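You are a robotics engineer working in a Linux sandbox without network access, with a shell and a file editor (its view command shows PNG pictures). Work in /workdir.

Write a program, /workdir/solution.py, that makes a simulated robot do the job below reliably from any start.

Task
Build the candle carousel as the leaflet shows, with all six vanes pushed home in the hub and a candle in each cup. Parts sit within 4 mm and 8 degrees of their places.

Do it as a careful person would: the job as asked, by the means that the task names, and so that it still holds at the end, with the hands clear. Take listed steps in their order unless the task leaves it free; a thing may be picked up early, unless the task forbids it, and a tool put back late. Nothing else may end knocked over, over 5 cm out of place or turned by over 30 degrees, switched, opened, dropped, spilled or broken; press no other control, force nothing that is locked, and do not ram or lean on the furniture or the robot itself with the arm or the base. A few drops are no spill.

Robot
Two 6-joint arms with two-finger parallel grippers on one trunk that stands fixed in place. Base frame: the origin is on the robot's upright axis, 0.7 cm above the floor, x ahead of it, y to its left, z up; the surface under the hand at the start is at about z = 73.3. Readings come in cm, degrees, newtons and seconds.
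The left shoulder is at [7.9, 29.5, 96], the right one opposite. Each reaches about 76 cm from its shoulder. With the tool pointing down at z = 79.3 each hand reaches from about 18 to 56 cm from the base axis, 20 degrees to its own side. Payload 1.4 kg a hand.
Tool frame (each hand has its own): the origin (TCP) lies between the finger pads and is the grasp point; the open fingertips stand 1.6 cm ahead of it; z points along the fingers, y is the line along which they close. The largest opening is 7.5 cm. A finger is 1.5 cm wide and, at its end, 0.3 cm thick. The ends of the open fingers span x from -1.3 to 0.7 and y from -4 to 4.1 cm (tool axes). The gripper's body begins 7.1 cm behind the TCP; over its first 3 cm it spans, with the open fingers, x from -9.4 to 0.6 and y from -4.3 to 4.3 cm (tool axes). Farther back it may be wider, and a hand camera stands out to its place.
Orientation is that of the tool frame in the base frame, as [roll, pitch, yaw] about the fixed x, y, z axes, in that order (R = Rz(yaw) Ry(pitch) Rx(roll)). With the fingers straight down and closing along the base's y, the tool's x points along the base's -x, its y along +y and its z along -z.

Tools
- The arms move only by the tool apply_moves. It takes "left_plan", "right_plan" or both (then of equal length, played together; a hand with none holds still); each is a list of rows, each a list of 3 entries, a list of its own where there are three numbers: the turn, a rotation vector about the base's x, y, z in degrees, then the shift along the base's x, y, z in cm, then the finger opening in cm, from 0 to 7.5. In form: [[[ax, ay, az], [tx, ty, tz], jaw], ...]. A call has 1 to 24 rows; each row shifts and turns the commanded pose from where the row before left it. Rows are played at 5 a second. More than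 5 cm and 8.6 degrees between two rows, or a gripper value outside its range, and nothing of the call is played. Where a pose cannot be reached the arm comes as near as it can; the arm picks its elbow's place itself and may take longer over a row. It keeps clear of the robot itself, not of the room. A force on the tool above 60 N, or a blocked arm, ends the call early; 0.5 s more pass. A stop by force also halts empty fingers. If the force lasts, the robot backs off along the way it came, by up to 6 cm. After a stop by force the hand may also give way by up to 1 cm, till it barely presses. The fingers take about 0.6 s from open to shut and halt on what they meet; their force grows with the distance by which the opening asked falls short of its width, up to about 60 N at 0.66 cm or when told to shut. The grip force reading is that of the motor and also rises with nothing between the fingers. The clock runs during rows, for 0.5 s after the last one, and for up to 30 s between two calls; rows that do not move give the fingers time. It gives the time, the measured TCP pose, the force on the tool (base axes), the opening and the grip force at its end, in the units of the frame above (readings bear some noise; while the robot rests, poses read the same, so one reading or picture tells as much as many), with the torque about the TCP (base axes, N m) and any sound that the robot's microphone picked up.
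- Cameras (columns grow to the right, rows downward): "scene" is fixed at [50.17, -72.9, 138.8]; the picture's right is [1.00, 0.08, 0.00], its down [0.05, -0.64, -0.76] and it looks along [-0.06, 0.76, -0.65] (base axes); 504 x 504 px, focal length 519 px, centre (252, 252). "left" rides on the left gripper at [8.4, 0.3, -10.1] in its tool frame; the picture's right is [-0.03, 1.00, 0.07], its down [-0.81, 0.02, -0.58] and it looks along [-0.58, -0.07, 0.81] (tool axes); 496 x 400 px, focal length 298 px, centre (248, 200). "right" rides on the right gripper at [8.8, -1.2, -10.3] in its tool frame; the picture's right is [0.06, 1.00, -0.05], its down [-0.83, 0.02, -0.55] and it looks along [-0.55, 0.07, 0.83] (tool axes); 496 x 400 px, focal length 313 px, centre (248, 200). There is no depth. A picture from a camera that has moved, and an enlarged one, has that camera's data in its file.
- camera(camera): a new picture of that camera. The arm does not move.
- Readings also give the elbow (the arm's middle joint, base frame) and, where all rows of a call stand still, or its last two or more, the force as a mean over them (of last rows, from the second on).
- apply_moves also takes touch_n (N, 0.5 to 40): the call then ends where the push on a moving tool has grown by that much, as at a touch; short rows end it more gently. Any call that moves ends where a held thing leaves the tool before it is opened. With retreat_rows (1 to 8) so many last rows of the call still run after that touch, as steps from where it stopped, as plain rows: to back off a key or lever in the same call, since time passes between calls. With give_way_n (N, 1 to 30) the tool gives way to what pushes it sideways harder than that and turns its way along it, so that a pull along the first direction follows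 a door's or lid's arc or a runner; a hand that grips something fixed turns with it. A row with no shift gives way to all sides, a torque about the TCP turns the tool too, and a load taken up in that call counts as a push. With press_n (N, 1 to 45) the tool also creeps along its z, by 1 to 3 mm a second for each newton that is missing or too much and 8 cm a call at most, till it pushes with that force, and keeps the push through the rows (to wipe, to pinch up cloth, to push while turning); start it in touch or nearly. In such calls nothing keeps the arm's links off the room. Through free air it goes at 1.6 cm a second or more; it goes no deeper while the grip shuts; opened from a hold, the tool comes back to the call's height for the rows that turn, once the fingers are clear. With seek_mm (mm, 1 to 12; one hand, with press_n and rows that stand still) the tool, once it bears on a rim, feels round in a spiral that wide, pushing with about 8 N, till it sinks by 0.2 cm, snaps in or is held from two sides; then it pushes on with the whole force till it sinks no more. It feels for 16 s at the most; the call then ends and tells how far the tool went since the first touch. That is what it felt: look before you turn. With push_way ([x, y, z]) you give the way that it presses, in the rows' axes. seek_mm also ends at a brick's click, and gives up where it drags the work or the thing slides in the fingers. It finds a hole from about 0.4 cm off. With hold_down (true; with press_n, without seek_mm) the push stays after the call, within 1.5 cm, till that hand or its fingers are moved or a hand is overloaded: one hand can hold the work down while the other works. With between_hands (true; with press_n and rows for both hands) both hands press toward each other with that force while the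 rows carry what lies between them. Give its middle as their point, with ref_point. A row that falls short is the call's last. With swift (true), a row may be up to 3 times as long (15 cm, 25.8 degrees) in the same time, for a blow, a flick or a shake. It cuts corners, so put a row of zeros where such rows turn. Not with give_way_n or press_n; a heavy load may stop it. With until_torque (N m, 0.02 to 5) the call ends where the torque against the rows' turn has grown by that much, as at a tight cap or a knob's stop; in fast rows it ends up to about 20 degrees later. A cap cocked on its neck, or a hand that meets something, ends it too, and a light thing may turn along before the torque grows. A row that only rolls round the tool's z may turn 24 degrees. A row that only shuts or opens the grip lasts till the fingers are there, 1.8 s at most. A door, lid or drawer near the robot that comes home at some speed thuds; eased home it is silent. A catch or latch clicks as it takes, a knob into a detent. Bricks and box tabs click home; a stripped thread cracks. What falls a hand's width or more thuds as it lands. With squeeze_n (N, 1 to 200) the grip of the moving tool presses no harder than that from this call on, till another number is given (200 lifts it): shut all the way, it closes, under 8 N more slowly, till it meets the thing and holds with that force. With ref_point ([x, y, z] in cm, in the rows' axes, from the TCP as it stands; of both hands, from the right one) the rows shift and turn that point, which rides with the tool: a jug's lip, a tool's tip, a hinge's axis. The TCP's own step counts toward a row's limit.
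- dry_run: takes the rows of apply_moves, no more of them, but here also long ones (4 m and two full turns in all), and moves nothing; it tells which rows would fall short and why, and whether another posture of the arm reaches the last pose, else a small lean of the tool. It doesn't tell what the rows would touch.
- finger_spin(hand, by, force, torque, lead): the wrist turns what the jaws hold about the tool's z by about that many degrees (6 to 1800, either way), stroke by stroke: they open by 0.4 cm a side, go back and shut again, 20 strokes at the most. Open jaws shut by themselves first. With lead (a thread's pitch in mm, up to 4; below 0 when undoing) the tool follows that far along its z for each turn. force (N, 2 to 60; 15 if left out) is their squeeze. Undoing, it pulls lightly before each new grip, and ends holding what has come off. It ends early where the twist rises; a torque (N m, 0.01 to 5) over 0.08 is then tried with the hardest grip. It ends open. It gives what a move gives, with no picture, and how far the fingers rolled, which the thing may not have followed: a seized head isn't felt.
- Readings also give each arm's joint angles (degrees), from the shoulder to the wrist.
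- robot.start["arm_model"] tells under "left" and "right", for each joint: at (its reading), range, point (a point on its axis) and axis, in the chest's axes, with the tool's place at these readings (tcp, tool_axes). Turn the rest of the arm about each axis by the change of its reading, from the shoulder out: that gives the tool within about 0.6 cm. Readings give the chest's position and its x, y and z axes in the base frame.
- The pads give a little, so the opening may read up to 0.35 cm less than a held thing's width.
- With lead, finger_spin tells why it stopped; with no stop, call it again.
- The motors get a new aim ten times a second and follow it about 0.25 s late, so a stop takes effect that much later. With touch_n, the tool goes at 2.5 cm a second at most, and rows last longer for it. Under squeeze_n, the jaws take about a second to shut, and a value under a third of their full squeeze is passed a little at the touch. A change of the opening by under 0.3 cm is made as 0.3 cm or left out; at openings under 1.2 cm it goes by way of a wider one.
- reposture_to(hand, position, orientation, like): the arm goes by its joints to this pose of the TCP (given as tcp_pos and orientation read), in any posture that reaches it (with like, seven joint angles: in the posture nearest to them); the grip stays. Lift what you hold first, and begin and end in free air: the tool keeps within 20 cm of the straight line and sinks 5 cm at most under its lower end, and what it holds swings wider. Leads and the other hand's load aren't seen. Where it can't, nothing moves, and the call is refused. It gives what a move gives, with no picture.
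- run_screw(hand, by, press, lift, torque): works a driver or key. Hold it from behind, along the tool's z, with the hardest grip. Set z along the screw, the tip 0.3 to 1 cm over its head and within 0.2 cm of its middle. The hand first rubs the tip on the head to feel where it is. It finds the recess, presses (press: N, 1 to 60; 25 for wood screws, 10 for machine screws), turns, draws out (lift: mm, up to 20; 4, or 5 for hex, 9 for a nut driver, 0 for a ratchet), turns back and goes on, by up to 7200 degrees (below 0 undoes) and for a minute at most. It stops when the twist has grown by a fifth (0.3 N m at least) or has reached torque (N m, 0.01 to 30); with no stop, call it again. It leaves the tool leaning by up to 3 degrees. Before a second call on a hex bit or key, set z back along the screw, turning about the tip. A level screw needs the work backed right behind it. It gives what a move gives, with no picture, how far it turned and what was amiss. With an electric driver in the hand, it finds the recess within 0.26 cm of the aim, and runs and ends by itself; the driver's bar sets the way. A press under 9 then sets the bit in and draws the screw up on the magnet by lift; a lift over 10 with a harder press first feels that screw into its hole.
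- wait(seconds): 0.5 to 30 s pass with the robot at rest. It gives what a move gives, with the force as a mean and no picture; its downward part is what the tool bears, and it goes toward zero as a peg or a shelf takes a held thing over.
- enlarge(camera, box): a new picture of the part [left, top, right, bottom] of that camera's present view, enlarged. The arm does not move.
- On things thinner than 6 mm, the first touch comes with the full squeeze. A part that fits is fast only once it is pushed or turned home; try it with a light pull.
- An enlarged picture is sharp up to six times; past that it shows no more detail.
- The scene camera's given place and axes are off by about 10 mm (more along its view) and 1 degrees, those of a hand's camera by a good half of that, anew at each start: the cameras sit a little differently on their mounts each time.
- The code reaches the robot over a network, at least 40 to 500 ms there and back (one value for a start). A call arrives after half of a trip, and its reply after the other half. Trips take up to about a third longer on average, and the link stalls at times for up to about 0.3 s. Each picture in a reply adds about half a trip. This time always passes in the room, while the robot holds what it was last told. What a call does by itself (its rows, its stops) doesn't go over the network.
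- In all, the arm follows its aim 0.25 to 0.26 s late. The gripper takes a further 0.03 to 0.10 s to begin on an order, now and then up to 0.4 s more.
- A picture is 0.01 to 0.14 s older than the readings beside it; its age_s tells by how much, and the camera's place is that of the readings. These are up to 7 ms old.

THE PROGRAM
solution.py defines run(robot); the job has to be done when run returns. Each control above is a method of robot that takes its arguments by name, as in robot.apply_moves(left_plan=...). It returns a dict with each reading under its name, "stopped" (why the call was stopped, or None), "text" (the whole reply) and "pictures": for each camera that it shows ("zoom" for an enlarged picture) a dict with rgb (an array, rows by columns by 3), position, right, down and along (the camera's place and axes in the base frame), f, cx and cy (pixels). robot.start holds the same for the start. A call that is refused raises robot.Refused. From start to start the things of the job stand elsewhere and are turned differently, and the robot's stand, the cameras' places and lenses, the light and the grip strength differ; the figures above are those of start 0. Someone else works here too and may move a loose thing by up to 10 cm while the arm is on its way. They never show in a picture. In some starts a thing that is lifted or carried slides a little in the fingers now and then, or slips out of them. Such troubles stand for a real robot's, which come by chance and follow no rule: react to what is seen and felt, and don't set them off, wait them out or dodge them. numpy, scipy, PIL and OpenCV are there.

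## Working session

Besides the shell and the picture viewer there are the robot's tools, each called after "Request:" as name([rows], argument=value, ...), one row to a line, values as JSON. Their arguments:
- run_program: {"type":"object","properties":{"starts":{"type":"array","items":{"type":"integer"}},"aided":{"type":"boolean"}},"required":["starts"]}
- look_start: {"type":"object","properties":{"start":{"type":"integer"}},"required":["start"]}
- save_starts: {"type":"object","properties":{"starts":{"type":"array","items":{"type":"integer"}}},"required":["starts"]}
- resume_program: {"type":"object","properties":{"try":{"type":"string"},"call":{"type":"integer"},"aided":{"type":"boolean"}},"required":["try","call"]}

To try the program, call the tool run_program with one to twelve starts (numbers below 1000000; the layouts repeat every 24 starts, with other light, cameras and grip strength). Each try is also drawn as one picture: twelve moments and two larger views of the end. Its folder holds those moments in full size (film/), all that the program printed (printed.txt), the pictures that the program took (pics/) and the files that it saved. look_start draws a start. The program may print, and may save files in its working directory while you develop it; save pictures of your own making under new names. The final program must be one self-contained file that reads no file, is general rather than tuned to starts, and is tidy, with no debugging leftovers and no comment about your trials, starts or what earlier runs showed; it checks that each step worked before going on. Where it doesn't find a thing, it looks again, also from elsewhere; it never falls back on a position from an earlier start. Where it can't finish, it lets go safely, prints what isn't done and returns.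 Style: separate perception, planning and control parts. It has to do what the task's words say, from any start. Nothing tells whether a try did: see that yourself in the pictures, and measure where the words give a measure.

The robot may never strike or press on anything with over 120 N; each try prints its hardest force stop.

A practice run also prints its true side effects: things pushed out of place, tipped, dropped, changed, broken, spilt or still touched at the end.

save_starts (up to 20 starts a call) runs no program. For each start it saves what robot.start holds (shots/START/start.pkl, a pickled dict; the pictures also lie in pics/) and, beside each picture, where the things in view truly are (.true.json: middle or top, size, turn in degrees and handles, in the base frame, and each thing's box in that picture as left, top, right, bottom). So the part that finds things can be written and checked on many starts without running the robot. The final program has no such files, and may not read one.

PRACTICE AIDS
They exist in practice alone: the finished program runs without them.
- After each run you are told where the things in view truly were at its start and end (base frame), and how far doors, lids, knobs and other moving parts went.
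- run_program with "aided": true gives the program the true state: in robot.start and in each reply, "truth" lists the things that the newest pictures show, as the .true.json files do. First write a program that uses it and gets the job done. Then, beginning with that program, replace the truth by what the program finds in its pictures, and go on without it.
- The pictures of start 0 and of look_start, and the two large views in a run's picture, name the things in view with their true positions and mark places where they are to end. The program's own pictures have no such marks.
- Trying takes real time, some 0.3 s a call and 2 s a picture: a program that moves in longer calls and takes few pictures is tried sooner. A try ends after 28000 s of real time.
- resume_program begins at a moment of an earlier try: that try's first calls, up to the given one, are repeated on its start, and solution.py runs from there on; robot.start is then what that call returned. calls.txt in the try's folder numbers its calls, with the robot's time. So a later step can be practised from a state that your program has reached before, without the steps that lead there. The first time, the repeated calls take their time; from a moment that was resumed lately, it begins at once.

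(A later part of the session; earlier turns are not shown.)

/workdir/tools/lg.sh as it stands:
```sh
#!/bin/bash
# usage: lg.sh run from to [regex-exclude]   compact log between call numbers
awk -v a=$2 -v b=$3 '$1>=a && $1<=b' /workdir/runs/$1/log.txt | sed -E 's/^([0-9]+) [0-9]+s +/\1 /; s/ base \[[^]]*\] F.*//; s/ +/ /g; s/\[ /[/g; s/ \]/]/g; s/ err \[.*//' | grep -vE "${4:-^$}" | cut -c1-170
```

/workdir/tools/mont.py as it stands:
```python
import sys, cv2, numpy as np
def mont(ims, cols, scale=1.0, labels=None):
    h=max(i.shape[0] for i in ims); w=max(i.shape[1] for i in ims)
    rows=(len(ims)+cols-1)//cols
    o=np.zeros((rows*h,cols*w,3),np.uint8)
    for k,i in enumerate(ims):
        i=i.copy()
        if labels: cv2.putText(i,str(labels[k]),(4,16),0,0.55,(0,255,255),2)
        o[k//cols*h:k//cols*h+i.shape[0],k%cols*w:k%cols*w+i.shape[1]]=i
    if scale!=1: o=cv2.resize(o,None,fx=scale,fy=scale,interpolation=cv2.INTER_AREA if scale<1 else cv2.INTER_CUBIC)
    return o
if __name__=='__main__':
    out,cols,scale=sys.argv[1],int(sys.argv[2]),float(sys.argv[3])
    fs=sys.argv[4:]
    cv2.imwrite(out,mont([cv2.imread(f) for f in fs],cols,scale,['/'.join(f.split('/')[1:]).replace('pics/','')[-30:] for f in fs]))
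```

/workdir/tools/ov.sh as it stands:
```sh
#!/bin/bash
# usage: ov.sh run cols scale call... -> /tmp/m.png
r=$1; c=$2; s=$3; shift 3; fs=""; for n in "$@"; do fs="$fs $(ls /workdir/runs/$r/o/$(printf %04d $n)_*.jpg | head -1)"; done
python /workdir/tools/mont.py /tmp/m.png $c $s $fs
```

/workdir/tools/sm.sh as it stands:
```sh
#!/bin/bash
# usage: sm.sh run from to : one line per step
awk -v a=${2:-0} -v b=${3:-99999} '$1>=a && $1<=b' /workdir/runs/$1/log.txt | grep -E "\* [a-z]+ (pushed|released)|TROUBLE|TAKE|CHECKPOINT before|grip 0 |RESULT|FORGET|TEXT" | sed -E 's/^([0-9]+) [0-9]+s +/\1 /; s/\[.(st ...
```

Request:
run_program(starts=[18,19,20,21,22,23,0,4,7,11,12,17], aided=true)

```text
start 18: the program ran to its end; ended at 428 s after 311 calls; force stops 0; side effects: none; picture: runs/032_start18/film.png
truly, at the start (base frame, cm): carousel turntable middle [57.0, 24.2, 83.3], turned 60.0 degrees; carousel post middle [59.7, 41.4, 82.3], turned 82.0 degrees; carousel post middle [59.7, 35.9, 82.3], turned 70.0 degrees; carousel bridge middle [37.2, 21.8, 74.9], turned -101.0 degrees; vane hub middle [47.9, 20.7, 76.6], turned -175.0 degrees; carousel vane middle [34.1, 3.4, 74.4], turned 129.0 degrees; carousel vane middle [34.9, -20.9, 74.2], turned 82.0 degrees; carousel vane middle [52.9, -14.5, 74.9], turned 174.0 degrees; carousel vane middle [42.4, -22.0, 76.1], turned 82.0 degrees; carousel vane middle [50.9, -24.8, 76.1], turned 81.0 degrees; carousel vane middle [58.9, -23.4, 76.1], turned -90.0 degrees; carousel candle middle [35.6, 50.5, 76.0], turned 42.0 degrees; carousel candle middle [54.1, 45.6, 76.8], turned -75.0 degrees; carousel candle middle [54.0, 50.0, 76.0], turned -7.0 degrees; carousel candle middle [45.9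, 44.7, 76.8], turned 170.0 degrees; carousel project board middle [50.5, 7.6, 74.7], turned -90.0 degrees
truly, at the end (base frame, cm): carousel turntable middle [52.9, 7.8, 85.2], turned 30.0 degrees; carousel post middle [59.7, 41.4, 82.3], turned 82.0 degrees; carousel post middle [59.7, 35.9, 82.3], turned 70.0 degrees; carousel bridge middle [37.2, 21.8, 74.9], turned -101.0 degrees; vane hub middle [47.9, 20.7, 76.6], turned -175.0 degrees; carousel vane middle [34.0, 3.4, 74.4], turned 128.0 degrees; carousel vane middle [34.9, -20.9, 74.2], turned 82.0 degrees; carousel vane middle [52.9, -14.5, 74.9], turned 174.0 degrees; carousel vane middle [42.4, -22.0, 76.1], turned 82.0 degrees; carousel vane middle [50.9, -24.8, 76.1], turned 81.0 degrees; carousel vane middle [58.9, -23.4, 76.1], turned -90.0 degrees; carousel candle middle [35.6, 50.5, 76.0], turned 42.0 degrees; carousel candle middle [54.1, 45.6, 76.8], turned -75.0 degrees; carousel candle middle [54.0, 50.0, 76.0], turned -7.0 degrees; carousel candle middle [58.6, 2.9, 78.7], turned 177.0 degrees
Setback: a move can't be made (it would fall short).
Setback: a move can't be made (it would fall short).
Setback: a move can't be made (it would fall short).
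Setback: a move can't be made (it would fall short).
Setback: a move can't be made (it would fall short).
Setback: a move can't be made (it would fall short).
Setback: a move can't be made (it would fall short).
Setback: a move can't be made (it would fall short).
['candle', 'candle', 'candle', 'candle', 'post', 'post', 'bridge', 'hub', 'vane', 'vane', 'vane', 'vane', 'vane', 'vane']

start 19: the program ran to its end; ended at 1687 s after 1417 calls; force stops 0; side effects: none; picture: runs/032_start19/film.png
truly, at the start (base frame, cm): carousel turntable middle [49.4, 20.8, 85.1], turned 85.0 degrees; carousel post middle [49.3, 38.3, 84.1], turned -153.0 degrees; carousel post middle [49.7, 32.5, 84.1], turned -142.0 degrees; carousel bridge middle [31.9, 7.7, 76.4], turned 86.0 degrees; vane hub middle [35.9, 23.3, 78.2], turned 53.0 degrees; carousel vane middle [31.1, -12.6, 76.4], turned 117.0 degrees; carousel vane middle [43.0, -15.2, 77.6], turned -87.0 degrees; carousel vane middle [51.6, -14.7, 77.6], turned -87.0 degrees; carousel vane middle [35.1, -32.4, 76.6], turned 9.0 degrees; carousel vane middle [43.8, -29.0, 77.6], turned -87.0 degrees; carousel vane middle [54.6, -31.3, 76.4], turned -10.0 degrees; carousel candle middle [55.7, 38.1, 77.6], turned 74.0 degrees; carousel candle middle [48.7, 43.3, 78.4], turned 52.0 degrees; carousel candle middle [23.8, 42.3, 77.6], turned 92.0 degrees; carousel candle middle [42.4, 41.8, 78.4], turned -127.0 degrees; carousel project board middle [41.9, 2.9, 76.2], turned -87.0 degrees
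truly, at the end (base frame, cm): carousel turntable middle [44.6, 3.2, 87.1], turned 180.0 degrees; carousel post middle [44.2, 10.1, 84.2], turned 175.0 degrees; carousel post middle [45.1, -3.6, 84.2], turned -142.0 degrees; carousel bridge middle [44.6, 3.2, 91.5], turned 94.0 degrees; vane hub middle [44.6, 3.2, 96.6], turned -30.0 degrees; carousel vane middle [38.7, 6.6, 95.4], turned 150.0 degrees; carousel vane middle [50.6, 6.6, 95.5], turned 30.0 degrees; carousel vane middle [50.5, -0.3, 95.5], turned -30.0 degrees; carousel vane middle [44.7, 10.0, 95.4], turned 90.0 degrees; carousel vane middle [44.6, -3.7, 95.4], turned -90.0 degrees; carousel vane middle [38.7, -0.2, 95.4], turned -150.0 degrees; carousel candle middle [38.4, 7.9, 80.4], turned 62.0 degrees; carousel candle middle [39.1, -2.0, 80.4], turned -55.0 degrees; carousel candle middle [50.2, 8.6, 80.5], turned 32.0 degrees; carousel candle middle [50.9, -1.3, 80.3], turned 131.0 degrees
Setback: the vane does not go in.
Setback: the vane or its seat is not where it should be.
Setback: the vane has moved.
Setback: the right arm finds no free way.
built

start 20: the program ran to its end; ended at 420 s after 334 calls; force stops 0; side effects: none; picture: runs/032_start20/film.png
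truly, at the start (base frame, cm): carousel turntable middle [52.5, 22.9, 85.5], turned -135.0 degrees; carousel post middle [55.9, 41.7, 84.5], turned -76.0 degrees; carousel post middle [56.4, 35.8, 84.5], turned -12.0 degrees; carousel bridge middle [30.4, 31.3, 76.2], turned -76.0 degrees; vane hub middle [39.0, 23.5, 78.3], turned -142.0 degrees; carousel vane middle [54.7, -14.3, 77.4], turned -21.0 degrees; carousel vane middle [34.2, 14.1, 76.4], turned 179.0 degrees; carousel vane middle [63.7, -10.4, 76.5], turned 113.0 degrees; carousel vane middle [38.6, -33.7, 76.5], turned 113.0 degrees; carousel vane middle [53.2, -28.6, 76.5], turned -89.0 degrees; carousel vane middle [61.0, -35.1, 76.4], turned -67.0 degrees; carousel candle middle [33.5, 5.9, 78.6], turned 170.0 degrees; carousel candle middle [40.9, 33.2, 78.6], turned -17.0 degrees; carousel candle middle [60.7, 41.1, 78.6], turned -125.0 degrees; carousel candle middle [59.7, 27.9, 78.6], turned 106.0 degrees; carousel project board middle [48.6, 4.8, 76.2], turned -86.0 degrees
truly, at the end (base frame, cm): carousel turntable middle [51.5, 5.0, 87.6], turned -146.0 degrees; carousel post middle [55.9, 41.7, 84.5], turned -76.0 degrees; carousel post middle [56.4, 35.8, 84.5], turned -12.0 degrees; carousel bridge middle [30.4, 31.3, 76.2], turned -76.0 degrees; vane hub middle [39.0, 23.5, 78.3], turned -142.0 degrees; carousel vane middle [54.7, -14.3, 77.3], turned -22.0 degrees; carousel vane middle [34.2, 14.1, 76.4], turned 179.0 degrees; carousel vane middle [63.7, -10.4, 76.5], turned 113.0 degrees; carousel vane middle [38.6, -33.7, 76.5], turned 113.0 degrees; carousel vane middle [53.2, -28.6, 76.5], turned -89.0 degrees; carousel vane middle [61.0, -35.1, 76.4], turned -67.0 degrees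; carousel candle middle [58.0, 0.3, 80.6], turned 171.0 degrees; carousel candle middle [45.7, -0.6, 80.6], turned -46.0 degrees; carousel candle middle [60.7, 41.1, 78.6], turned -125.0 degrees; carousel candle middle [57.3, 10.5, 80.6], turned 91.0 degrees
Setback: there is no way to grasp a candle.
Setback: there is no way to grasp a candle.
Setback: there is no way to grasp a candle.
Setback: there is no way to grasp a candle.
Setback: there is no way to grasp a candle.
Setback: there is no way to grasp a candle.
Setback: there is no way to grasp a candle.
Setback: there is no way to grasp a candle.
['candle', 'post', 'post', 'bridge', 'hub', 'vane', 'vane', 'vane', 'vane', 'vane', 'vane']

start 21: the program ran to its end; ended at 1534 s after 1455 calls; force stops 0; side effects: none; picture: runs/032_start21/film.png
truly, at the start (base frame, cm): carousel turntable middle [50.8, 23.5, 84.1], turned 77.0 degrees; carousel post middle [53.0, 41.2, 83.2], turned -36.0 degrees; carousel post middle [52.8, 35.6, 83.2], turned -118.0 degrees; carousel bridge middle [29.8, 17.9, 75.6], turned 99.0 degrees; vane hub middle [41.0, 26.7, 77.3], turned -155.0 degrees; carousel vane middle [33.8, -10.3, 76.8], turned 88.0 degrees; carousel vane middle [43.1, -9.1, 76.8], turned -162.0 degrees; carousel vane middle [58.0, -13.1, 74.9], turned -100.0 degrees; carousel vane middle [33.2, -24.1, 76.8], turned -118.0 degrees; carousel vane middle [41.9, -24.1, 76.8], turned -92.0 degrees; carousel vane middle [53.2, -30.4, 75.6], turned 86.0 degrees; carousel candle middle [38.9, 37.9, 77.6], turned 43.0 degrees; carousel candle middle [56.0, 34.4, 77.6], turned 122.0 degrees; carousel candle middle [46.6, 49.4, 76.8], turned -126.0 degrees; carousel candle middle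 [47.0, 34.6, 77.6], turned -101.0 degrees; carousel project board middle [42.7, 7.3, 75.4], turned -92.0 degrees
truly, at the end (base frame, cm): carousel turntable middle [45.1, 7.5, 86.1], turned -148.0 degrees; carousel post middle [45.5, 14.2, 83.3], turned -61.0 degrees; carousel post middle [44.9, 0.8, 83.3], turned -114.0 degrees; carousel bridge middle [45.2, 7.5, 90.4], turned 87.0 degrees; vane hub middle [45.1, 7.5, 95.4], turned -130.0 degrees; carousel vane middle [47.4, 1.2, 94.3], turned -70.0 degrees; carousel vane middle [42.8, 13.8, 94.2], turned 111.0 degrees; carousel vane middle [49.4, 12.7, 94.3], turned 50.0 degrees; carousel vane middle [38.5, 8.7, 94.2], turned 170.0 degrees; carousel vane middle [51.7, 6.4, 94.3], turned -10.0 degrees; carousel vane middle [40.8, 2.4, 94.2], turned -130.0 degrees; carousel candle middle [51.2, 12.1, 79.5], turned 17.0 degrees; carousel candle middle [39.7, 12.7, 79.5], turned -106.0 degrees; carousel candle middle [50.7, 2.4, 79.5], turned 149.0 degrees; carousel candle middle [39.0, 3.1, 79.5], turned -149.0 degrees
Setback: a move can't be made (it would fall short).
built

start 22: the program ran to its end; ended at 461 s after 393 calls; force stops 0; side effects: none; picture: runs/032_start22/film.png
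truly, at the start (base frame, cm): carousel turntable middle [65.7, 22.0, 83.3], turned 38.0 degrees; carousel post middle [67.2, 36.4, 82.4], turned 147.0 degrees; carousel post middle [66.6, 30.7, 82.4], turned -147.0 degrees; carousel bridge middle [42.7, 11.3, 74.6], turned -90.0 degrees; vane hub middle [52.8, 16.2, 76.4], turned 70.0 degrees; carousel vane middle [40.0, -13.2, 75.0], turned -32.0 degrees; carousel vane middle [52.2, -15.6, 75.9], turned -96.0 degrees; carousel vane middle [60.8, -16.5, 75.9], turned -96.0 degrees; carousel vane middle [38.7, -35.3, 74.6], turned -144.0 degrees; carousel vane middle [50.8, -29.5, 75.9], turned -96.0 degrees; carousel vane middle [62.6, -29.4, 74.6], turned -103.0 degrees; carousel candle middle [50.8, 32.5, 76.7], turned -121.0 degrees; carousel candle middle [47.8, 41.1, 76.7], turned 155.0 degrees; carousel candle middle [49.3, 23.8, 76.7], turned 131.0 degrees; carousel candle middle [52.7, 35.5, 76.7], turned -125.0 degrees; carousel project board middle [54.1, 2.6, 74.4], turned -96.0 degrees
truly, at the end (base frame, cm): carousel turntable middle [61.4, 1.3, 85.8], turned 42.0 degrees; carousel post middle [67.2, 36.4, 82.4], turned 147.0 degrees; carousel post middle [66.6, 30.7, 82.4], turned -147.0 degrees; carousel bridge middle [42.7, 11.3, 74.6], turned -90.0 degrees; vane hub middle [52.9, 16.2, 76.4], turned 70.0 degrees; carousel vane middle [39.9, -13.2, 75.0], turned -32.0 degrees; carousel vane middle [52.2, -15.6, 75.9], turned -96.0 degrees; carousel vane middle [60.8, -16.5, 75.9], turned -96.0 degrees; carousel vane middle [38.7, -35.3, 74.6], turned -144.0 degrees; carousel vane middle [50.8, -29.5, 75.9], turned -96.0 degrees; carousel vane middle [62.6, -29.4, 74.6], turned -103.0 degrees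; carousel candle middle [50.8, 32.4, 76.7], turned -121.0 degrees; carousel candle middle [47.8, 41.1, 76.7], turned 155.0 degrees; carousel candle middle [49.3, 23.8, 76.7], turned 131.0 degrees; carousel candle middle [52.7, 35.5, 76.7], turned -125.0 degrees
Setback: the left arm was stopped on its way.
Setback: the turntable is not where it was.
Setback: the left arm was stopped on its way.
Setback: the right arm was stopped on its way.
Setback: the fingers do not get to the turntable.
Setback: the left arm was stopped on its way.
Setback: the right arm was stopped on its way.
Setback: the right arm was stopped on its way.
['turntable', 'candle', 'candle', 'candle', 'candle', 'post', 'post', 'bridge', 'hub', 'vane', 'vane', 'vane', 'vane', 'vane', 'vane']

start 23: the program ran to its end; ended at 477 s after 313 calls; force stops 0; side effects: none; picture: runs/032_start23/film.png
truly, at the start (base frame, cm): carousel turntable middle [51.6, 26.4, 85.3], turned -53.0 degrees; carousel post middle [52.0, 44.7, 84.3], turned -11.0 degrees; carousel post middle [52.0, 38.7, 84.3], turned -15.0 degrees; carousel bridge middle [26.3, 21.4, 76.1], turned -96.0 degrees; vane hub middle [39.6, 26.0, 78.1], turned 20.0 degrees; carousel vane middle [31.4, -13.5, 76.4], turned 6.0 degrees; carousel vane middle [42.3, -8.9, 77.6], turned 99.0 degrees; carousel vane middle [51.1, -10.3, 77.6], turned -90.0 degrees; carousel vane middle [33.4, -26.2, 77.6], turned -62.0 degrees; carousel vane middle [42.2, -24.7, 77.6], turned -90.0 degrees; carousel vane middle [50.9, -26.4, 77.6], turned -53.0 degrees; carousel candle middle [27.3, 39.5, 78.4], turned -107.0 degrees; carousel candle middle [56.5, 33.4, 78.4], turned -39.0 degrees; carousel candle middle [26.7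, 51.4, 77.5], turned 153.0 degrees; carousel candle middle [55.5, 45.4, 78.4], turned -26.0 degrees; carousel project board middle [42.2, 8.5, 76.1], turned -90.0 degrees
truly, at the end (base frame, cm): carousel turntable middle [45.1, 8.6, 87.4], turned -78.0 degrees; carousel post middle [52.0, 44.7, 84.3], turned -11.0 degrees; carousel post middle [52.0, 38.7, 84.3], turned -15.0 degrees; carousel bridge middle [26.3, 21.4, 76.1], turned -96.0 degrees; vane hub middle [39.6, 26.0, 78.1], turned 20.0 degrees; carousel vane middle [31.4, -13.6, 76.4], turned 6.0 degrees; carousel vane middle [42.3, -8.9, 77.6], turned 99.0 degrees; carousel vane middle [51.1, -10.3, 77.6], turned -90.0 degrees; carousel vane middle [33.4, -26.2, 77.6], turned -62.0 degrees; carousel vane middle [42.2, -24.7, 77.6], turned -90.0 degrees; carousel vane middle [50.9, -26.4, 77.5], turned -53.0 degrees; carousel candle middle [51.2, 13.7, 80.4], turned -163.0 degrees; carousel candle middle [38.9, 3.4, 80.4], turned -49.0 degrees; carousel candle middle [51.2, 3.4, 80.4], turned 119.0 degrees; carousel candle middle [55.5, 45.4, 78.4], turned -26.0 degrees
Setback: there is no way to grasp a candle.
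Setback: there is no way to grasp a candle.
Setback: there is no way to grasp a candle.
Setback: there is no way to grasp a candle.
Setback: there is no way to grasp a candle.
Setback: there is no way to grasp a candle.
Setback: there is no way to grasp a candle.
Setback: there is no way to grasp a candle.
['candle', 'post', 'post', 'bridge', 'hub', 'vane', 'vane', 'vane', 'vane', 'vane', 'vane']

start 0: the program ran to its end; ended at 2062 s after 1745 calls; force stops 0; side effects: none; picture: runs/032_start0/film.png
truly, at the start (base frame, cm): carousel turntable middle [55.2, 24.5, 83.1], turned -83.0 degrees; carousel post middle [53.4, 41.2, 82.2], turned 11.0 degrees; carousel post middle [53.9, 35.7, 82.2], turned -108.0 degrees; carousel bridge middle [28.6, 27.5, 73.8], turned 99.0 degrees; vane hub middle [36.7, 26.3, 76.4], turned 78.0 degrees; carousel vane middle [32.6, -5.6, 74.0], turned 84.0 degrees; carousel vane middle [40.0, -14.8, 74.7], turned 5.0 degrees; carousel vane middle [57.4, -10.1, 75.9], turned -85.0 degrees; carousel vane middle [40.0, -34.6, 74.4], turned 87.0 degrees; carousel vane middle [50.3, -24.3, 75.9], turned -85.0 degrees; carousel vane middle [61.4, -29.1, 74.7], turned 148.0 degrees; carousel candle middle [48.1, 38.1, 76.7], turned 125.0 degrees; carousel candle middle [42.7, 38.6, 76.7], turned -53.0 degrees; carousel candle middle [29.1, 46.3, 75.8], turned 71.0 degrees; carousel candle middle [44.8, 35.7, 76.7], turned -78.0 degrees; carousel project board middle [47.4, 6.7, 74.5], turned -85.0 degrees
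truly, at the end (base frame, cm): carousel turntable middle [48.5, 6.2, 85.0], turned 91.0 degrees; carousel post middle [48.0, 12.9, 82.3], turned -7.0 degrees; carousel post middle [49.0, -0.4, 82.3], turned -104.0 degrees; carousel bridge middle [48.4, 6.3, 89.3], turned 94.0 degrees; vane hub middle [48.4, 6.1, 94.3], turned 23.0 degrees; carousel vane middle [49.3, 12.8, 93.2], turned 83.0 degrees; carousel vane middle [53.7, 2.1, 93.2], turned -37.0 degrees; carousel vane middle [54.6, 8.7, 93.3], turned 23.0 degrees; carousel vane middle [43.1, 10.2, 93.2], turned 143.0 degrees; carousel vane middle [42.3, 3.6, 93.1], turned -157.0 degrees; carousel vane middle [47.6, -0.4, 93.2], turned -97.0 degrees; carousel candle middle [42.3, 10.7, 78.5], turned 63.0 degrees; carousel candle middle [53.8, 11.6, 78.6], turned -32.0 degrees; carousel candle middle [54.6, 2.0, 78.5], turned -51.0 degrees; carousel candle middle [43.1, 1.1, 78.5], turned -132.0 degrees
Setback: the candle can't be seated as it is held.
Setback: there is no way to grasp a candle.
Setback: the vane has moved.
Setback: the vane has moved.
Setback: the fingers do not get to the vane.
Setback: the vane is not where it was.
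Setback: the fingers did not close on the vane.
Setback: the fingers did not close on the vane.
Setback: the fingers do not get to the vane.
Setback: the fingers did not close on the vane.
Setback: the fingers do not get to the vane.
Setback: the fingers do not get to the vane.
Setback: the fingers do not get to the vane.
Setback: the hub is not where it was.
built

start 4: the program ran to its end; ended at 1595 s after 1284 calls; force stops 0; side effects: none; picture: runs/032_start4/film.png
truly, at the start (base frame, cm): carousel turntable middle [47.9, 32.4, 83.6], turned 91.0 degrees; carousel post middle [49.1, 49.2, 82.6], turned 50.0 degrees; carousel post middle [49.7, 43.5, 82.6], turned -118.0 degrees; carousel bridge middle [32.6, 15.8, 74.9], turned 91.0 degrees; vane hub middle [38.5, 26.0, 76.7], turned -50.0 degrees; carousel vane middle [31.2, -4.9, 74.9], turned 72.0 degrees; carousel vane middle [45.5, -4.3, 76.2], turned -84.0 degrees; carousel vane middle [57.6, -4.8, 75.5], turned -18.0 degrees; carousel vane middle [38.5, -24.3, 75.0], turned 36.0 degrees; carousel vane middle [47.1, -17.9, 76.2], turned -84.0 degrees; carousel vane middle [58.7, -16.0, 75.0], turned 112.0 degrees; carousel candle middle [50.6, 54.3, 77.0], turned 78.0 degrees; carousel candle middle [55.9, 48.2, 76.1], turned 13.0 degrees; carousel candle middle [24.1, 40.1, 76.1], turned 105.0 degrees; carousel candle middle [42.3, 40.5, 77.0], turned -3.0 degrees; carousel project board middle [43.5, 13.7, 74.7], turned -84.0 degrees
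truly, at the end (base frame, cm): carousel turntable middle [46.2, 14.1, 85.6], turned -163.0 degrees; carousel post middle [46.9, 7.3, 82.7], turned -31.0 degrees; carousel post middle [45.3, 20.9, 82.7], turned -159.0 degrees; carousel bridge middle [46.1, 14.1, 89.9], turned 97.0 degrees; vane hub middle [46.2, 14.1, 95.0], turned -140.0 degrees; carousel vane middle [41.0, 9.7, 93.8], turned -140.0 degrees; carousel vane middle [51.4, 18.4, 93.9], turned 40.0 degrees; carousel vane middle [52.6, 11.7, 93.9], turned -20.0 degrees; carousel vane middle [39.8, 16.4, 93.9], turned 160.0 degrees; carousel vane middle [47.4, 7.4, 93.9], turned -80.0 degrees; carousel vane middle [45.0, 20.8, 93.8], turned 100.0 degrees; carousel candle middle [51.4, 19.7, 78.9], turned 25.0 degrees; carousel candle middle [40.9, 8.5, 78.9], turned -117.0 degrees; carousel candle middle [39.7, 18.4, 78.9], turned 131.0 degrees; carousel candle middle [52.6, 9.9, 78.9], turned 13.0 degrees
Setback: the candle has moved.
Setback: the candle is not where it was.
Setback: the vane has moved.
built

start 7: the program ran to its end; ended at 1458 s after 1321 calls; force stops 0; side effects: none; picture: runs/032_start7/film.png
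truly, at the start (base frame, cm): carousel turntable middle [52.6, 28.6, 84.8], turned 144.0 degrees; carousel post middle [53.9, 47.3, 83.8], turned -117.0 degrees; carousel post middle [54.4, 41.5, 83.8], turned -165.0 degrees; carousel bridge middle [37.0, 40.8, 76.0], turned 90.0 degrees; vane hub middle [41.6, 29.9, 77.8], turned 98.0 degrees; carousel vane middle [40.4, -6.6, 77.4], turned 14.0 degrees; carousel vane middle [54.9, -1.5, 76.1], turned -164.0 degrees; carousel vane middle [66.5, -15.5, 75.4], turned -121.0 degrees; carousel vane middle [42.3, -26.5, 76.2], turned -101.0 degrees; carousel vane middle [49.8, -20.8, 77.3], turned -85.0 degrees; carousel vane middle [58.5, -20.1, 77.3], turned -85.0 degrees; carousel candle middle [42.7, 48.7, 78.1], turned -122.0 degrees; carousel candle middle [45.6, 47.9, 78.1], turned 171.0 degrees; carousel candle middle [41.9, 36.3, 78.1], turned 167.0 degrees; carousel candle middle [36.0, 10.7, 78.1], turned -119.0 degrees; carousel project board middle [47.2, 11.4, 75.9], turned -85.0 degrees
truly, at the end (base frame, cm): carousel turntable middle [49.5, 11.9, 86.8], turned -111.0 degrees; carousel post middle [49.1, 18.8, 83.9], turned -138.0 degrees; carousel post middle [50.1, 4.9, 83.9], turned -177.0 degrees; carousel bridge middle [49.5, 11.9, 91.3], turned -86.0 degrees; vane hub middle [49.4, 11.8, 96.4], turned -85.0 degrees; carousel vane middle [55.7, 8.9, 95.5], turned -25.0 degrees; carousel vane middle [43.7, 7.8, 95.1], turned -145.0 degrees; carousel vane middle [66.6, -15.5, 75.4], turned -121.0 degrees; carousel vane middle [48.7, 18.7, 95.3], turned 95.0 degrees; carousel vane middle [50.0, 4.9, 95.2], turned -85.0 degrees; carousel vane middle [43.1, 14.7, 95.1], turned 155.0 degrees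; carousel candle middle [44.0, 6.4, 80.1], turned -151.0 degrees; carousel candle middle [43.3, 16.4, 80.1], turned 130.0 degrees; carousel candle middle [55.9, 7.3, 80.1], turned -168.0 degrees; carousel candle middle [55.2, 17.3, 80.1], turned -143.0 degrees
Setback: the vane has moved.
Setback: there is no way to grasp a vane.
Setback: there is no way to grasp a vane.
Setback: there is no way to grasp a vane.
Setback: there is no way to grasp a vane.
Setback: there is no way to grasp a vane.
Setback: there is no way to grasp a vane.
Setback: there is no way to grasp a vane.
Setback: there is no way to grasp a vane.
['vane']

start 11: the program ran to its end; ended at 1963 s after 1540 calls; force stops 0; side effects: none; picture: runs/032_start11/film.png
truly, at the start (base frame, cm): carousel turntable middle [52.9, 22.1, 84.7], turned -155.0 degrees; carousel post middle [56.8, 34.9, 83.8], turned 125.0 degrees; carousel post middle [57.0, 29.1, 83.8], turned 124.0 degrees; carousel bridge middle [38.3, 4.9, 76.0], turned 85.0 degrees; vane hub middle [45.2, 16.5, 77.8], turned -154.0 degrees; carousel vane middle [34.4, -16.6, 76.0], turned 131.0 degrees; carousel vane middle [48.7, -18.5, 77.2], turned -88.0 degrees; carousel vane middle [59.4, -13.5, 76.6], turned 15.0 degrees; carousel vane middle [37.2, -36.5, 76.0], turned 179.0 degrees; carousel vane middle [39.5, -25.7, 76.0], turned -3.0 degrees; carousel vane middle [61.2, -32.8, 76.0], turned 31.0 degrees; carousel candle middle [65.2, 17.7, 75.7], turned 106.0 degrees; carousel candle middle [33.0, 41.1, 77.2], turned 60.0 degrees; carousel candle middle [36.0, 33.1, 78.1], turned -71.0 degrees; carousel candle middle [62.2, 24.5, 78.1], turned 40.0 degrees
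truly, at the end (base frame, cm): carousel turntable middle [51.0, 0.0, 86.7], turned -21.0 degrees; carousel post middle [50.8, 6.9, 83.8], turned 67.0 degrees; carousel post middle [51.2, -6.9, 83.8], turned 85.0 degrees; carousel bridge middle [51.0, 0.0, 91.1], turned 91.0 degrees; vane hub middle [51.0, -0.1, 96.2], turned 150.0 degrees; carousel vane middle [50.9, -6.9, 95.1], turned -90.0 degrees; carousel vane middle [56.9, 3.4, 95.2], turned 30.0 degrees; carousel vane middle [56.9, -3.5, 95.2], turned -30.0 degrees; carousel vane middle [45.0, -3.5, 95.0], turned -150.0 degrees; carousel vane middle [45.0, 3.4, 95.0], turned 150.0 degrees; carousel vane middle [51.0, 6.8, 95.1], turned 90.0 degrees; carousel candle middle [44.9, 4.9, 80.0], turned -78.0 degrees; carousel candle middle [56.8, 5.2, 80.0], turned 33.0 degrees; carousel candle middle [57.0, -4.8, 80.0], turned -94.0 degrees; carousel candle middle [45.3, -5.1, 80.0], turned -49.0 degrees
Setback: the fingers do not get to the candle.
Setback: the fingers do not get to the candle.
Setback: the fingers do not get to the candle.
Setback: there is no way to grasp a turntable.
Setback: the turntable has moved.
Setback: the candle is not where it was.
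Setback: the post is not where it was.
Setback: the fingers do not get to the vane.
built

start 12: the program ran to its end; ended at 1870 s after 1273 calls; force stops 0; side effects: none; picture: runs/032_start12/film.png
truly, at the start (base frame, cm): carousel turntable middle [50.4, 28.2, 84.1], turned -177.0 degrees; carousel post middle [51.6, 43.3, 83.2], turned 69.0 degrees; carousel post middle [52.1, 37.6, 83.2], turned 136.0 degrees; carousel bridge middle [34.2, 12.9, 75.4], turned 93.0 degrees; vane hub middle [38.6, 26.9, 77.2], turned 104.0 degrees; carousel vane middle [34.5, -12.8, 75.5], turned -45.0 degrees; carousel vane middle [46.6, -11.6, 76.7], turned 99.0 degrees; carousel vane middle [62.7, -9.7, 74.7], turned -87.0 degrees; carousel vane middle [35.2, -24.0, 76.0], turned 172.0 degrees; carousel vane middle [47.9, -25.5, 76.7], turned 78.0 degrees; carousel vane middle [56.1, -23.5, 76.7], turned -85.0 degrees; carousel candle middle [36.8, 41.2, 77.5], turned -9.0 degrees; carousel candle middle [51.7, 47.9, 77.5], turned 86.0 degrees; carousel candle middle [46.1, 47.2, 77.5], turned -66.0 degrees; carousel candle middle [29.5, 17.4, 77.5], turned 155.0 degrees
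truly, at the end (base frame, cm): carousel turntable middle [47.6, 8.0, 86.1], turned -5.0 degrees; carousel post middle [47.1, 14.9, 83.3], turned 52.0 degrees; carousel post middle [48.1, 1.2, 83.3], turned 134.0 degrees; carousel bridge middle [47.6, 8.0, 90.5], turned 94.0 degrees; vane hub middle [47.6, 8.0, 95.6], turned 31.0 degrees; carousel vane middle [41.7, 4.5, 94.5], turned -149.0 degrees; carousel vane middle [53.6, 4.7, 94.5], turned -29.0 degrees; carousel vane middle [41.6, 11.4, 94.5], turned 151.0 degrees; carousel vane middle [47.6, 14.9, 94.4], turned 90.0 degrees; carousel vane middle [47.7, 1.1, 94.4], turned -90.0 degrees; carousel vane middle [53.5, 11.5, 94.5], turned 31.0 degrees; carousel candle middle [53.9, 3.6, 79.4], turned -81.0 degrees; carousel candle middle [41.3, 12.5, 79.4], turned -11.0 degrees; carousel candle middle [42.1, 2.7, 79.4], turned 174.0 degrees; carousel candle middle [53.1, 13.4, 79.4], turned 166.0 degrees
Setback: the fingers do not get to the vane.
built

start 17: the program ran to its end; ended at 1829 s after 1560 calls; force stops 0; side effects: none; picture: runs/032_start17/film.png
truly, at the start (base frame, cm): carousel turntable middle [59.7, 19.7, 84.7], turned -47.0 degrees; carousel post middle [62.5, 36.6, 83.7], turned -90.0 degrees; carousel post middle [62.1, 31.0, 83.7], turned 63.0 degrees; carousel bridge middle [38.6, 2.4, 76.0], turned 67.0 degrees; vane hub middle [46.1, 23.2, 77.8], turned -39.0 degrees; carousel vane middle [33.4, -21.0, 75.6], turned -85.0 degrees; carousel vane middle [49.5, -15.3, 77.3], turned -94.0 degrees; carousel vane middle [58.0, -15.8, 77.3], turned -94.0 degrees; carousel vane middle [38.2, -32.9, 76.0], turned -29.0 degrees; carousel vane middle [48.5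, -29.0, 77.3], turned -94.0 degrees; carousel vane middle [57.3, -30.3, 77.3], turned 66.0 degrees; carousel candle middle [38.8, 34.1, 78.1], turned -11.0 degrees; carousel candle middle [37.5, 44.8, 77.2], turned 157.0 degrees; carousel candle middle [60.6, 43.9, 77.2], turned 14.0 degrees; carousel candle middle [40.9, 17.5, 78.1], turned 4.0 degrees
truly, at the end (base frame, cm): carousel turntable middle [52.6, 2.7, 86.6], turned 144.0 degrees; carousel post middle [53.1, 9.5, 83.8], turned -109.0 degrees; carousel post middle [52.1, -4.1, 83.8], turned 52.0 degrees; carousel bridge middle [52.6, 2.8, 91.0], turned 86.0 degrees; vane hub middle [52.6, 2.8, 96.1], turned -90.0 degrees; carousel vane middle [52.6, 9.6, 94.9], turned 90.0 degrees; carousel vane middle [58.5, 6.1, 94.9], turned 30.0 degrees; carousel vane middle [58.5, -0.7, 95.0], turned -30.0 degrees; carousel vane middle [46.7, 6.2, 94.9], turned 150.0 degrees; carousel vane middle [52.5, -4.0, 95.0], turned -90.0 degrees; carousel vane middle [46.7, -0.6, 95.0], turned -150.0 degrees; carousel candle middle [46.3, -1.7, 80.0], turned -47.0 degrees; carousel candle middle [58.9, 7.1, 80.0], turned 99.0 degrees; carousel candle middle [47.1, 8.1, 80.0], turned -28.0 degrees; carousel candle middle [58.0, -2.7, 80.0], turned -26.0 degrees
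Setback: the fingers do not get to the vane.
Setback: the fingers do not get to the vane.
Setback: the hub is not where it was.
Setback: the hub is not where it was.
Setback: the vane has moved.
built
```

```bash
cd /workdir; cp -r src src_032; tail -qn1 runs/032_start*/log.txt | tr '\n' ';'; echo; for s in 18 22; do tools/sm.sh 032_start$s 0 | cut -c1-420 | head -6; done
```

```text
1745 3755s END cpu 213 wait 3533;1540 3513s END cpu 126 wait 3379;1273 3563s END cpu 109 wait 3452;1560 3461s END cpu 107 wait 3346;311 531s END cpu 39 wait 482;1417 3275s END cpu 162 wait 3110;334 625s END cpu 46 wait 574;1455 3026s END cpu 129 wait 2887;393 706s END cpu 41 wait 657;313 684s END cpu 56 wait 619;1284 3174s END cpu 98 wait 3072;1321 2832s END cpu 123 wait 2700;
25 FORGET post [59.9 34.08 81.81];74 FORGET post [59.64 35.8 81.86];75 FORGET post [59.14 35.5 74.43];114 FORGET post [59.44 35.84 82.05];147 FORGET post [59.27 36.29 81.74];
158 turntable;158 l:turntable [56 24 83.16] t25 y-0;g0.43;3N:0.01;9N:0.03;rel [0.02 0.01 0.18];
224 candle;224 l:candle [45 44 76.57] t46 y24;g1.56;3N:0.01;9N:0.04;293 TEXT dry left hand would fall short: row 4, 5 (row 4: the arm would meet the other arm; short by 1.1 cm and 0.0 degrees; no clear posture reaches the last pose from here; it does with the tool turned by [-8.0, -6.0, -11.0] degrees about the base axes);293 TROUBLE a move can't be made (it would fall short) ;294 TEXT dry left hand would fall short:


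70 turntable;70 l:turntable [65 22 83.13] t45 y-10;g0.47;3N:0.83;9N:1.09;14N:1.53;20N:1.13;138 TEXT stopped in row 6 (left hand): the arm was blocked; the commanded pose is now the measured one ['stopped in row 6 (left hand): the arm was blocked; the commanded pose is now the measured one'];139 TROUBLE the left arm was stopped on its way ;rel [0.82 0.02 1.16];
146 turntable;146 r:turntable [56 2 85.9] t49 y31;153 TROUBLE the turntable is not where it was ;
164 turntable;164 l:turntable [60 1 85.76] t55 y-25;191 TEXT None ['left hand out of reach, approached as far as the arm can: row 1 (row 1: the arm is stretched; short by 1.0 cm and 2.0 degrees)'];191 TROUBLE the left arm was stopped on its way ;
200 turntable;200 r:turntable [60 1 85.74] t55 y22;g0.5;3N:1.59;9N:1.92;14N:2.04;232 TEXT stopped in row 9 (right hand): the arm was blocked; the commanded pose is now the measured one ['stopped in row 9 (right hand): the arm was blocked; the commanded pose is now the measured one'];233 TROUBLE the right arm was stopped on its way ;
246 turntable;246 l:turntable [60 2 85.13] t45 y-10;265 TROUBLE the fingers do not get to the turntable ;
```

View /workdir/runs/032_start21/film.png

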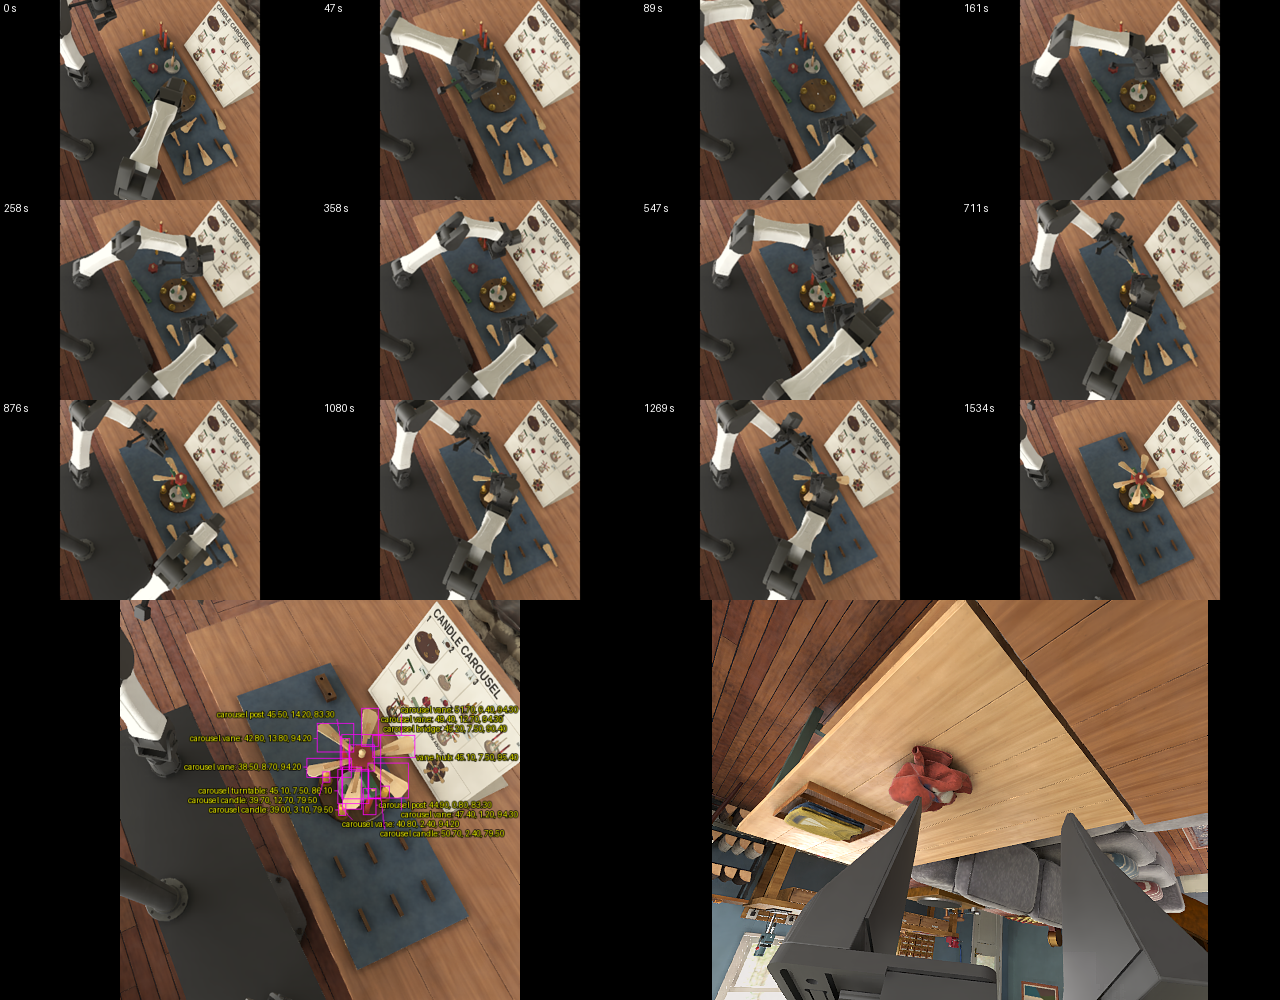

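```bash
cd /workdir; tools/lg.sh 032_start22 88 139 "steer 0" | cut -c1-150
```

```text
88 see right base True q0.85 n337 s10 [-0.01 -0.49 -0.19 0.67 -0.11 -0.66]
88 see right turntable False q0.23 n366 s1 [0.22 0.08 0.02 0.07 0.36 -0.06]
89 see scene base True q0.83 n297 s1 [0.02 -0.05 0.03 -0.05 -0.02 0.07]
89 see scene turntable False q0.16 n330 s1 [0.19 0.07 -0.01 0.11 0.36 -0.69]
91 glide left 1 [53.91 4.06 91.83] q [-30. 26. 108. -16. 5. -6.]
92 steer 1 True 4.2->0.3 [-0.05 -0.08 0.01 -0.01 -0.1 -0.06]
93 see left turntable True q0.73 n83 s8 [-0. -0.05 0.43 -1.81 0.92 0.25]
94 see right base True q0.94 n310 s1 [0. -0.02 -0.02 0.11 -0.07 -0.12]
94 see right turntable False q0.20 n369 s3 [-0.2 0.16 0.15 -0.26 -0.07 -0.33]
95 see scene base True q0.85 n289 s0 [0. -0. 0. -0.03 -0.04 -0.01]
95 see scene turntable False q0.16 n346 s1 [-0.06 0.11 -0.05 0.06 0.14 -0.26]
104 steer 9 True 4.2->0.4 [-0.15 0.1 -0.53 0.59 1.03 -0.6]
106 glide left 1 [54.17 3.81 92.09] q [-30. 26. 108. -17. 5. -6.]
106 * turntable at 0.25 [0.1 -0.04 0.31 -0.4 -0.88 0.55]
107 see left turntable True q0.70 n82 s0 [0. -0. 0.04 -0.31 -0.09 0.01]
108 see right base True q0.90 n327 s1 [-0.01 -0.07 -0.01 0.15 -0.03 -0.11]
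108 see right turntable False q0.23 n367 s4 [0.37 -0.07 -0.03 0.1 -0.01 -0.1]
109 see scene base True q0.83 n290 s1 [0. 0. -0. -0.03 -0.04 0.]
109 see scene turntable False q0.17 n342 s1 [0.09 -0.04 0.01 0.1 0.16 -0.5]
111 glide left 1 [54.15 3.81 92.] q [-30. 26. 108. -17. 5. -6.]
111 * turntable at -0.4 [0.11 -0.07 0.22 -0.53 -1.01 0.51]
114 see left turntable True q0.75 n70 s9 [-0.05 -0.58 -0.11 0.37 -0.73 -0.14]
115 see right base True q0.88 n329 s1 [-0. -0.01 -0. 0.05 -0.07 -0.08]
115 see right turntable False q0.25 n370 s7 [-0.26 0.27 0.16 -0.16 0.61 0.14]
116 see scene base True q0.82 n286 s0 [0.01 -0. 0. -0.03 -0.04 -0.03]
116 see scene turntable False q0.24 n349 s21 [0.69 -0.62 0.23 0.87 0.6 0.1]
116 * turntable shaken [0.32 -0.2 -0.28 0.07 -0.33 -0.49]
119 see left turntable True q0.73 n70 s2 [-0.02 0.01 0.19 -1.37 -0.15 -0.14]
120 see right base True q0.88 n337 s1 [0.11 0. 0.04 0.03 -0.06 -0.05]
120 see right turntable False q0.16 n364 s4 [0.03 0.06 -0.01 -0.04 -0.31 -0.84]
121 see scene base True q0.83 n295 s1 [-0.02 -0.01 0.02 -0.03 -0.06 -0.06]
121 see scene turntable False q0.15 n338 s1 [0.01 -0.06 -0.02 -0.03 -0.2 0.04]
121 * turntable pushed 3 [0.83 0. 1.16] [0. -0. 0.83 -0.28 -1.12 -0.]
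124 see left turntable True q0.78 n70 s0 [0. 0.02 0.07 -0.15 -0.12 -0.07]
125 see right base True q0.88 n333 s1 [0.1 -0.01 0.02 0.04 -0.04 -0.05]
125 see right turntable False q0.19 n367 s8 [-0.01 0.41 -0.03 0.15 0.12 0.03]
126 see scene base True q0.83 n287 s1 [-0.02 -0. 0.01 -0.02 -0.04 -0.05]
126 see scene turntable False q0.16 n329 s2 [0.01 -0.01 0. -0.21 -0.51 -0.25]
126 * turntable pushed 9 [1.09 0.01 0.51] [0.01 -0. 1.09 0.4 0.31 -0.]
129 see left turntable True q0.81 n69 s11 [0.03 0.51 0.39 -2.13 0.16 -0.08]
130 see right base True q0.90 n328 s2 [0.17 -0.01 0.04 0.04 -0.02 -0.02]
130 see right turntable False q0.22 n365 s2 [0. -0.01 -0. 0.21 -0.15 -0.79]
131 see scene base True q0.82 n294 s1 [-0.03 -0.01 0.01 -0.02 -0.04 -0.03]
131 see scene turntable False q0.15 n318 s3 [0.01 -0.1 -0.12 -0.35 -0.66 -0.05]
131 * turntable pushed 14 [1.53 0.01 1.53] [0.01 -0.01 1.53 -0.55 -1.43 -0.]
134 see left turntable True q0.78 n77 s2 [0.02 0.06 -0.05 -0.39 1.31 0.28]
135 see right base True q0.88 n335 s0 [-0.03 -0.02 -0.01 0. 0. -0.03]
135 see right turntable False q0.22 n359 s7 [-0.02 0.43 -0.09 0.07 -0.04 0.88]
136 see scene base True q0.82 n292 s0 [-0. 0.01 0. -0.01 -0.01 0.01]
136 see scene turntable False q0.14 n298 s1 [-0.01 -0.02 -0.03 0.47 0.15 0.17]
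136 * turntable pushed 20 [1.13 0. 0.61] [0. 0. 1.13 -0.16 -0.59 -0.]
138 TEXT stopped in row 6 (left hand): the arm was blocked; the commanded pose is now the measured one ['stopped in row 6 (left hand): the arm was blo
139 TROUBLE the left arm was stopped on its way ['step', 'fit_from_above', 'press_home', 'press', 'push', 'play']
139 CHECKPOINT stock scale 0.9934
```

```bash
cd /workdir; tools/lg.sh 032_start22 70 87 "steer 0|glide" | cut -c1-130; tools/ov.sh 032_start22 3 0.8 77 87 94
```

```text
70 truth-est ba[-0.2 -0.1 0.2] tu[0. -0.1 0.2] po[0.1 -0.2 0.3] po[0.1 -0.2 0.4] hu[-0.1 -0. 0.2] br[-0.1 -0.1 0.2] va[-0.2 -0.1 0
70 CHECKPOINT before turntable scale 0.9941
70 PLAN 0.8 left relay None 0.3s
70 TAKE left turntable [65.66 22.11 83.13] cost 0.7 tilt 45 yaw -10 [0 0 15] [-0.33 0. 0.56]
73 see left turntable True q0.94 n64 s4 [0.41 0.01 0.58 -0.41 0.03 0.28]
76 see left turntable True q0.84 n102 s6 [-0.04 0.11 -0.18 -0.38 -1.24 0.16]
79 see left turntable True q0.77 n125 s5 [-0.01 0.08 -0.16 0.34 0.68 -0.09]
79 * tool grasping [-0.01 0.01 -0.16 0.01 -0.25 0.01]
80 grip 0 0.47 50.6
83 regain left turntable True from 0.75 [-3.05 0.7 0.48 4.4 18.54 1.39]
84 see scene base True q0.85 n231 s1 [-0.01 0.01 0.06 -0.01 -0.01 0.02]
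87 see left turntable True q0.77 n80 s2 [-0.01 -0.17 0.63 -0.91 -2.24 -0.56]ls: cannot access '/workdir/runs/032_start22/o/0077_*.jpg': No such file or directory
```

View /tmp/m.png

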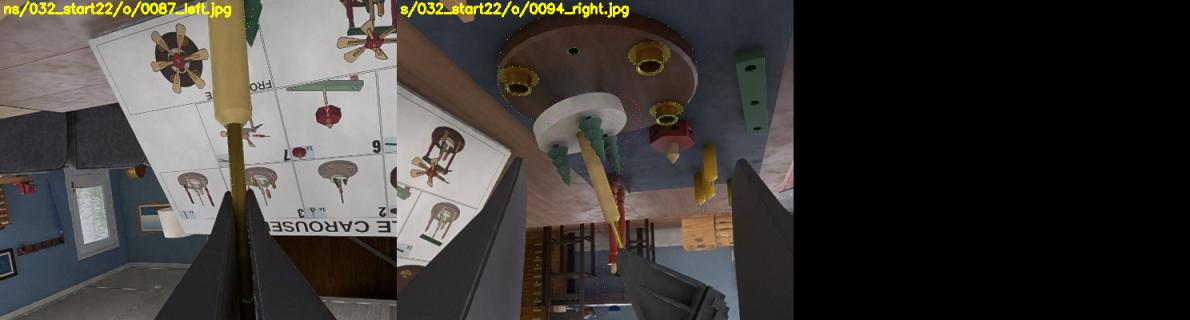

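```bash
cd /workdir; tools/lg.sh 032_start18 0 158 "steer|glide|see" | grep -E "post|discover|truth" | cut -c1-170 | head -40; tools/lg.sh 032_start18 245 293 "steer|see"| cut -c1-100 | head -4;  tools/ov.sh 032_start18 3 0.7 25 74 114
```

```text
25 regain scene post False 
25 FORGET post [59.9 34.08 81.81]
25 vet scene post False [0.57, 0.57]
37 discover scene 14 missing ['post', 'post']
74 regain scene post False 
74 FORGET post [59.64 35.8 81.86]
74 vet scene post False [0.58, 0.58]
75 regain scene post False 
75 FORGET post [59.14 35.5 74.43]
75 vet scene post False lying [0.42, 0.39]
75 discover scene 14 missing ['post', 'post']
82 discover left 14 missing ['post', 'post']
91 discover right 14 missing ['post', 'post']
100 discover left 14 missing ['post', 'post']
109 discover right 14 missing ['post', 'post']
114 regain scene post False 
114 FORGET post [59.44 35.84 82.05]
114 vet scene post False [0.58, 0.57]
114 discover scene 14 missing ['post', 'post']
117 discover right 14 missing ['post', 'post']
126 discover left 14 missing ['post', 'post']
135 discover right 14 missing ['post', 'post']
142 discover left 14 missing ['post', 'post']
147 regain scene post False 
147 FORGET post [59.27 36.29 81.74]
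147 vet scene post False [0.57, 0.56]
147 discover scene 14 missing ['post', 'post']
150 discover left 14 missing ['post', 'post']
155 discover right 14 missing ['post', 'post']
158 discover right 14 missing ['post', 'post']
158 truth-est ba[0.7 -0.2 0.2] tu[0.7 -0.2 0.1] hu[0.8 -0.2 0.1] br[0.9 -0.1 0.1] va[0.6 -0.1 0.3] va[0.7 -0.1 0.1] va[0.8 -0.2 0.1] va[0.6 -0.1 0.2] va[0.7 -0.1 0.2] va[
245 glide right 1 [25.29 -55.66 106.35] q [-52. -1. 88. 68. 1. -1.]
251 glide left 4 [57.21 2.82 81.08] q [-37. 66. 47. 42. 42. -59.]
255 glide right 1 [44.42 -14.02 93.37] q [15. 22. 92. 47. 31. -54.]
259 glide left 1 [57.51 2.85 81.66] q [-36. 66. 44. 44. 40. -58.]ls: cannot access '/workdir/runs/032_start18/o/0025_*.jpg': No such file or directory
ls: cannot access '/workdir/runs/032_start18/o/0074_*.jpg': No such file or directory
ls: cannot access '/workdir/runs/032_start18/o/0114_*.jpg': No such file or directory
Traceback (most recent call last):
  File "/workdir/tools/mont.py", line 15, in <module>
    cv2.imwrite(out,mont([cv2.imread(f) for f in fs],cols,scale,['/'.join(f.split('/')[1:]).replace('pics/','')[-30:] for f in fs]))
                    ~~~~^^^^^^^^^^^^^^^^^^^^^^^^^^^^^^^^^^^^^^^^^^^^^^^^^^^^^^^^^^^^^^^^^^^^^^^^^^^^^^^^^^^^^^^^^^^^^^^^^^^^^^^^^^^
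  File "/workdir/tools/mont.py", line 3, in mont
    h=max(i.shape[0] for i in ims); w=max(i.shape[1] for i in ims)
ValueError: max() iterable argument is empty
```

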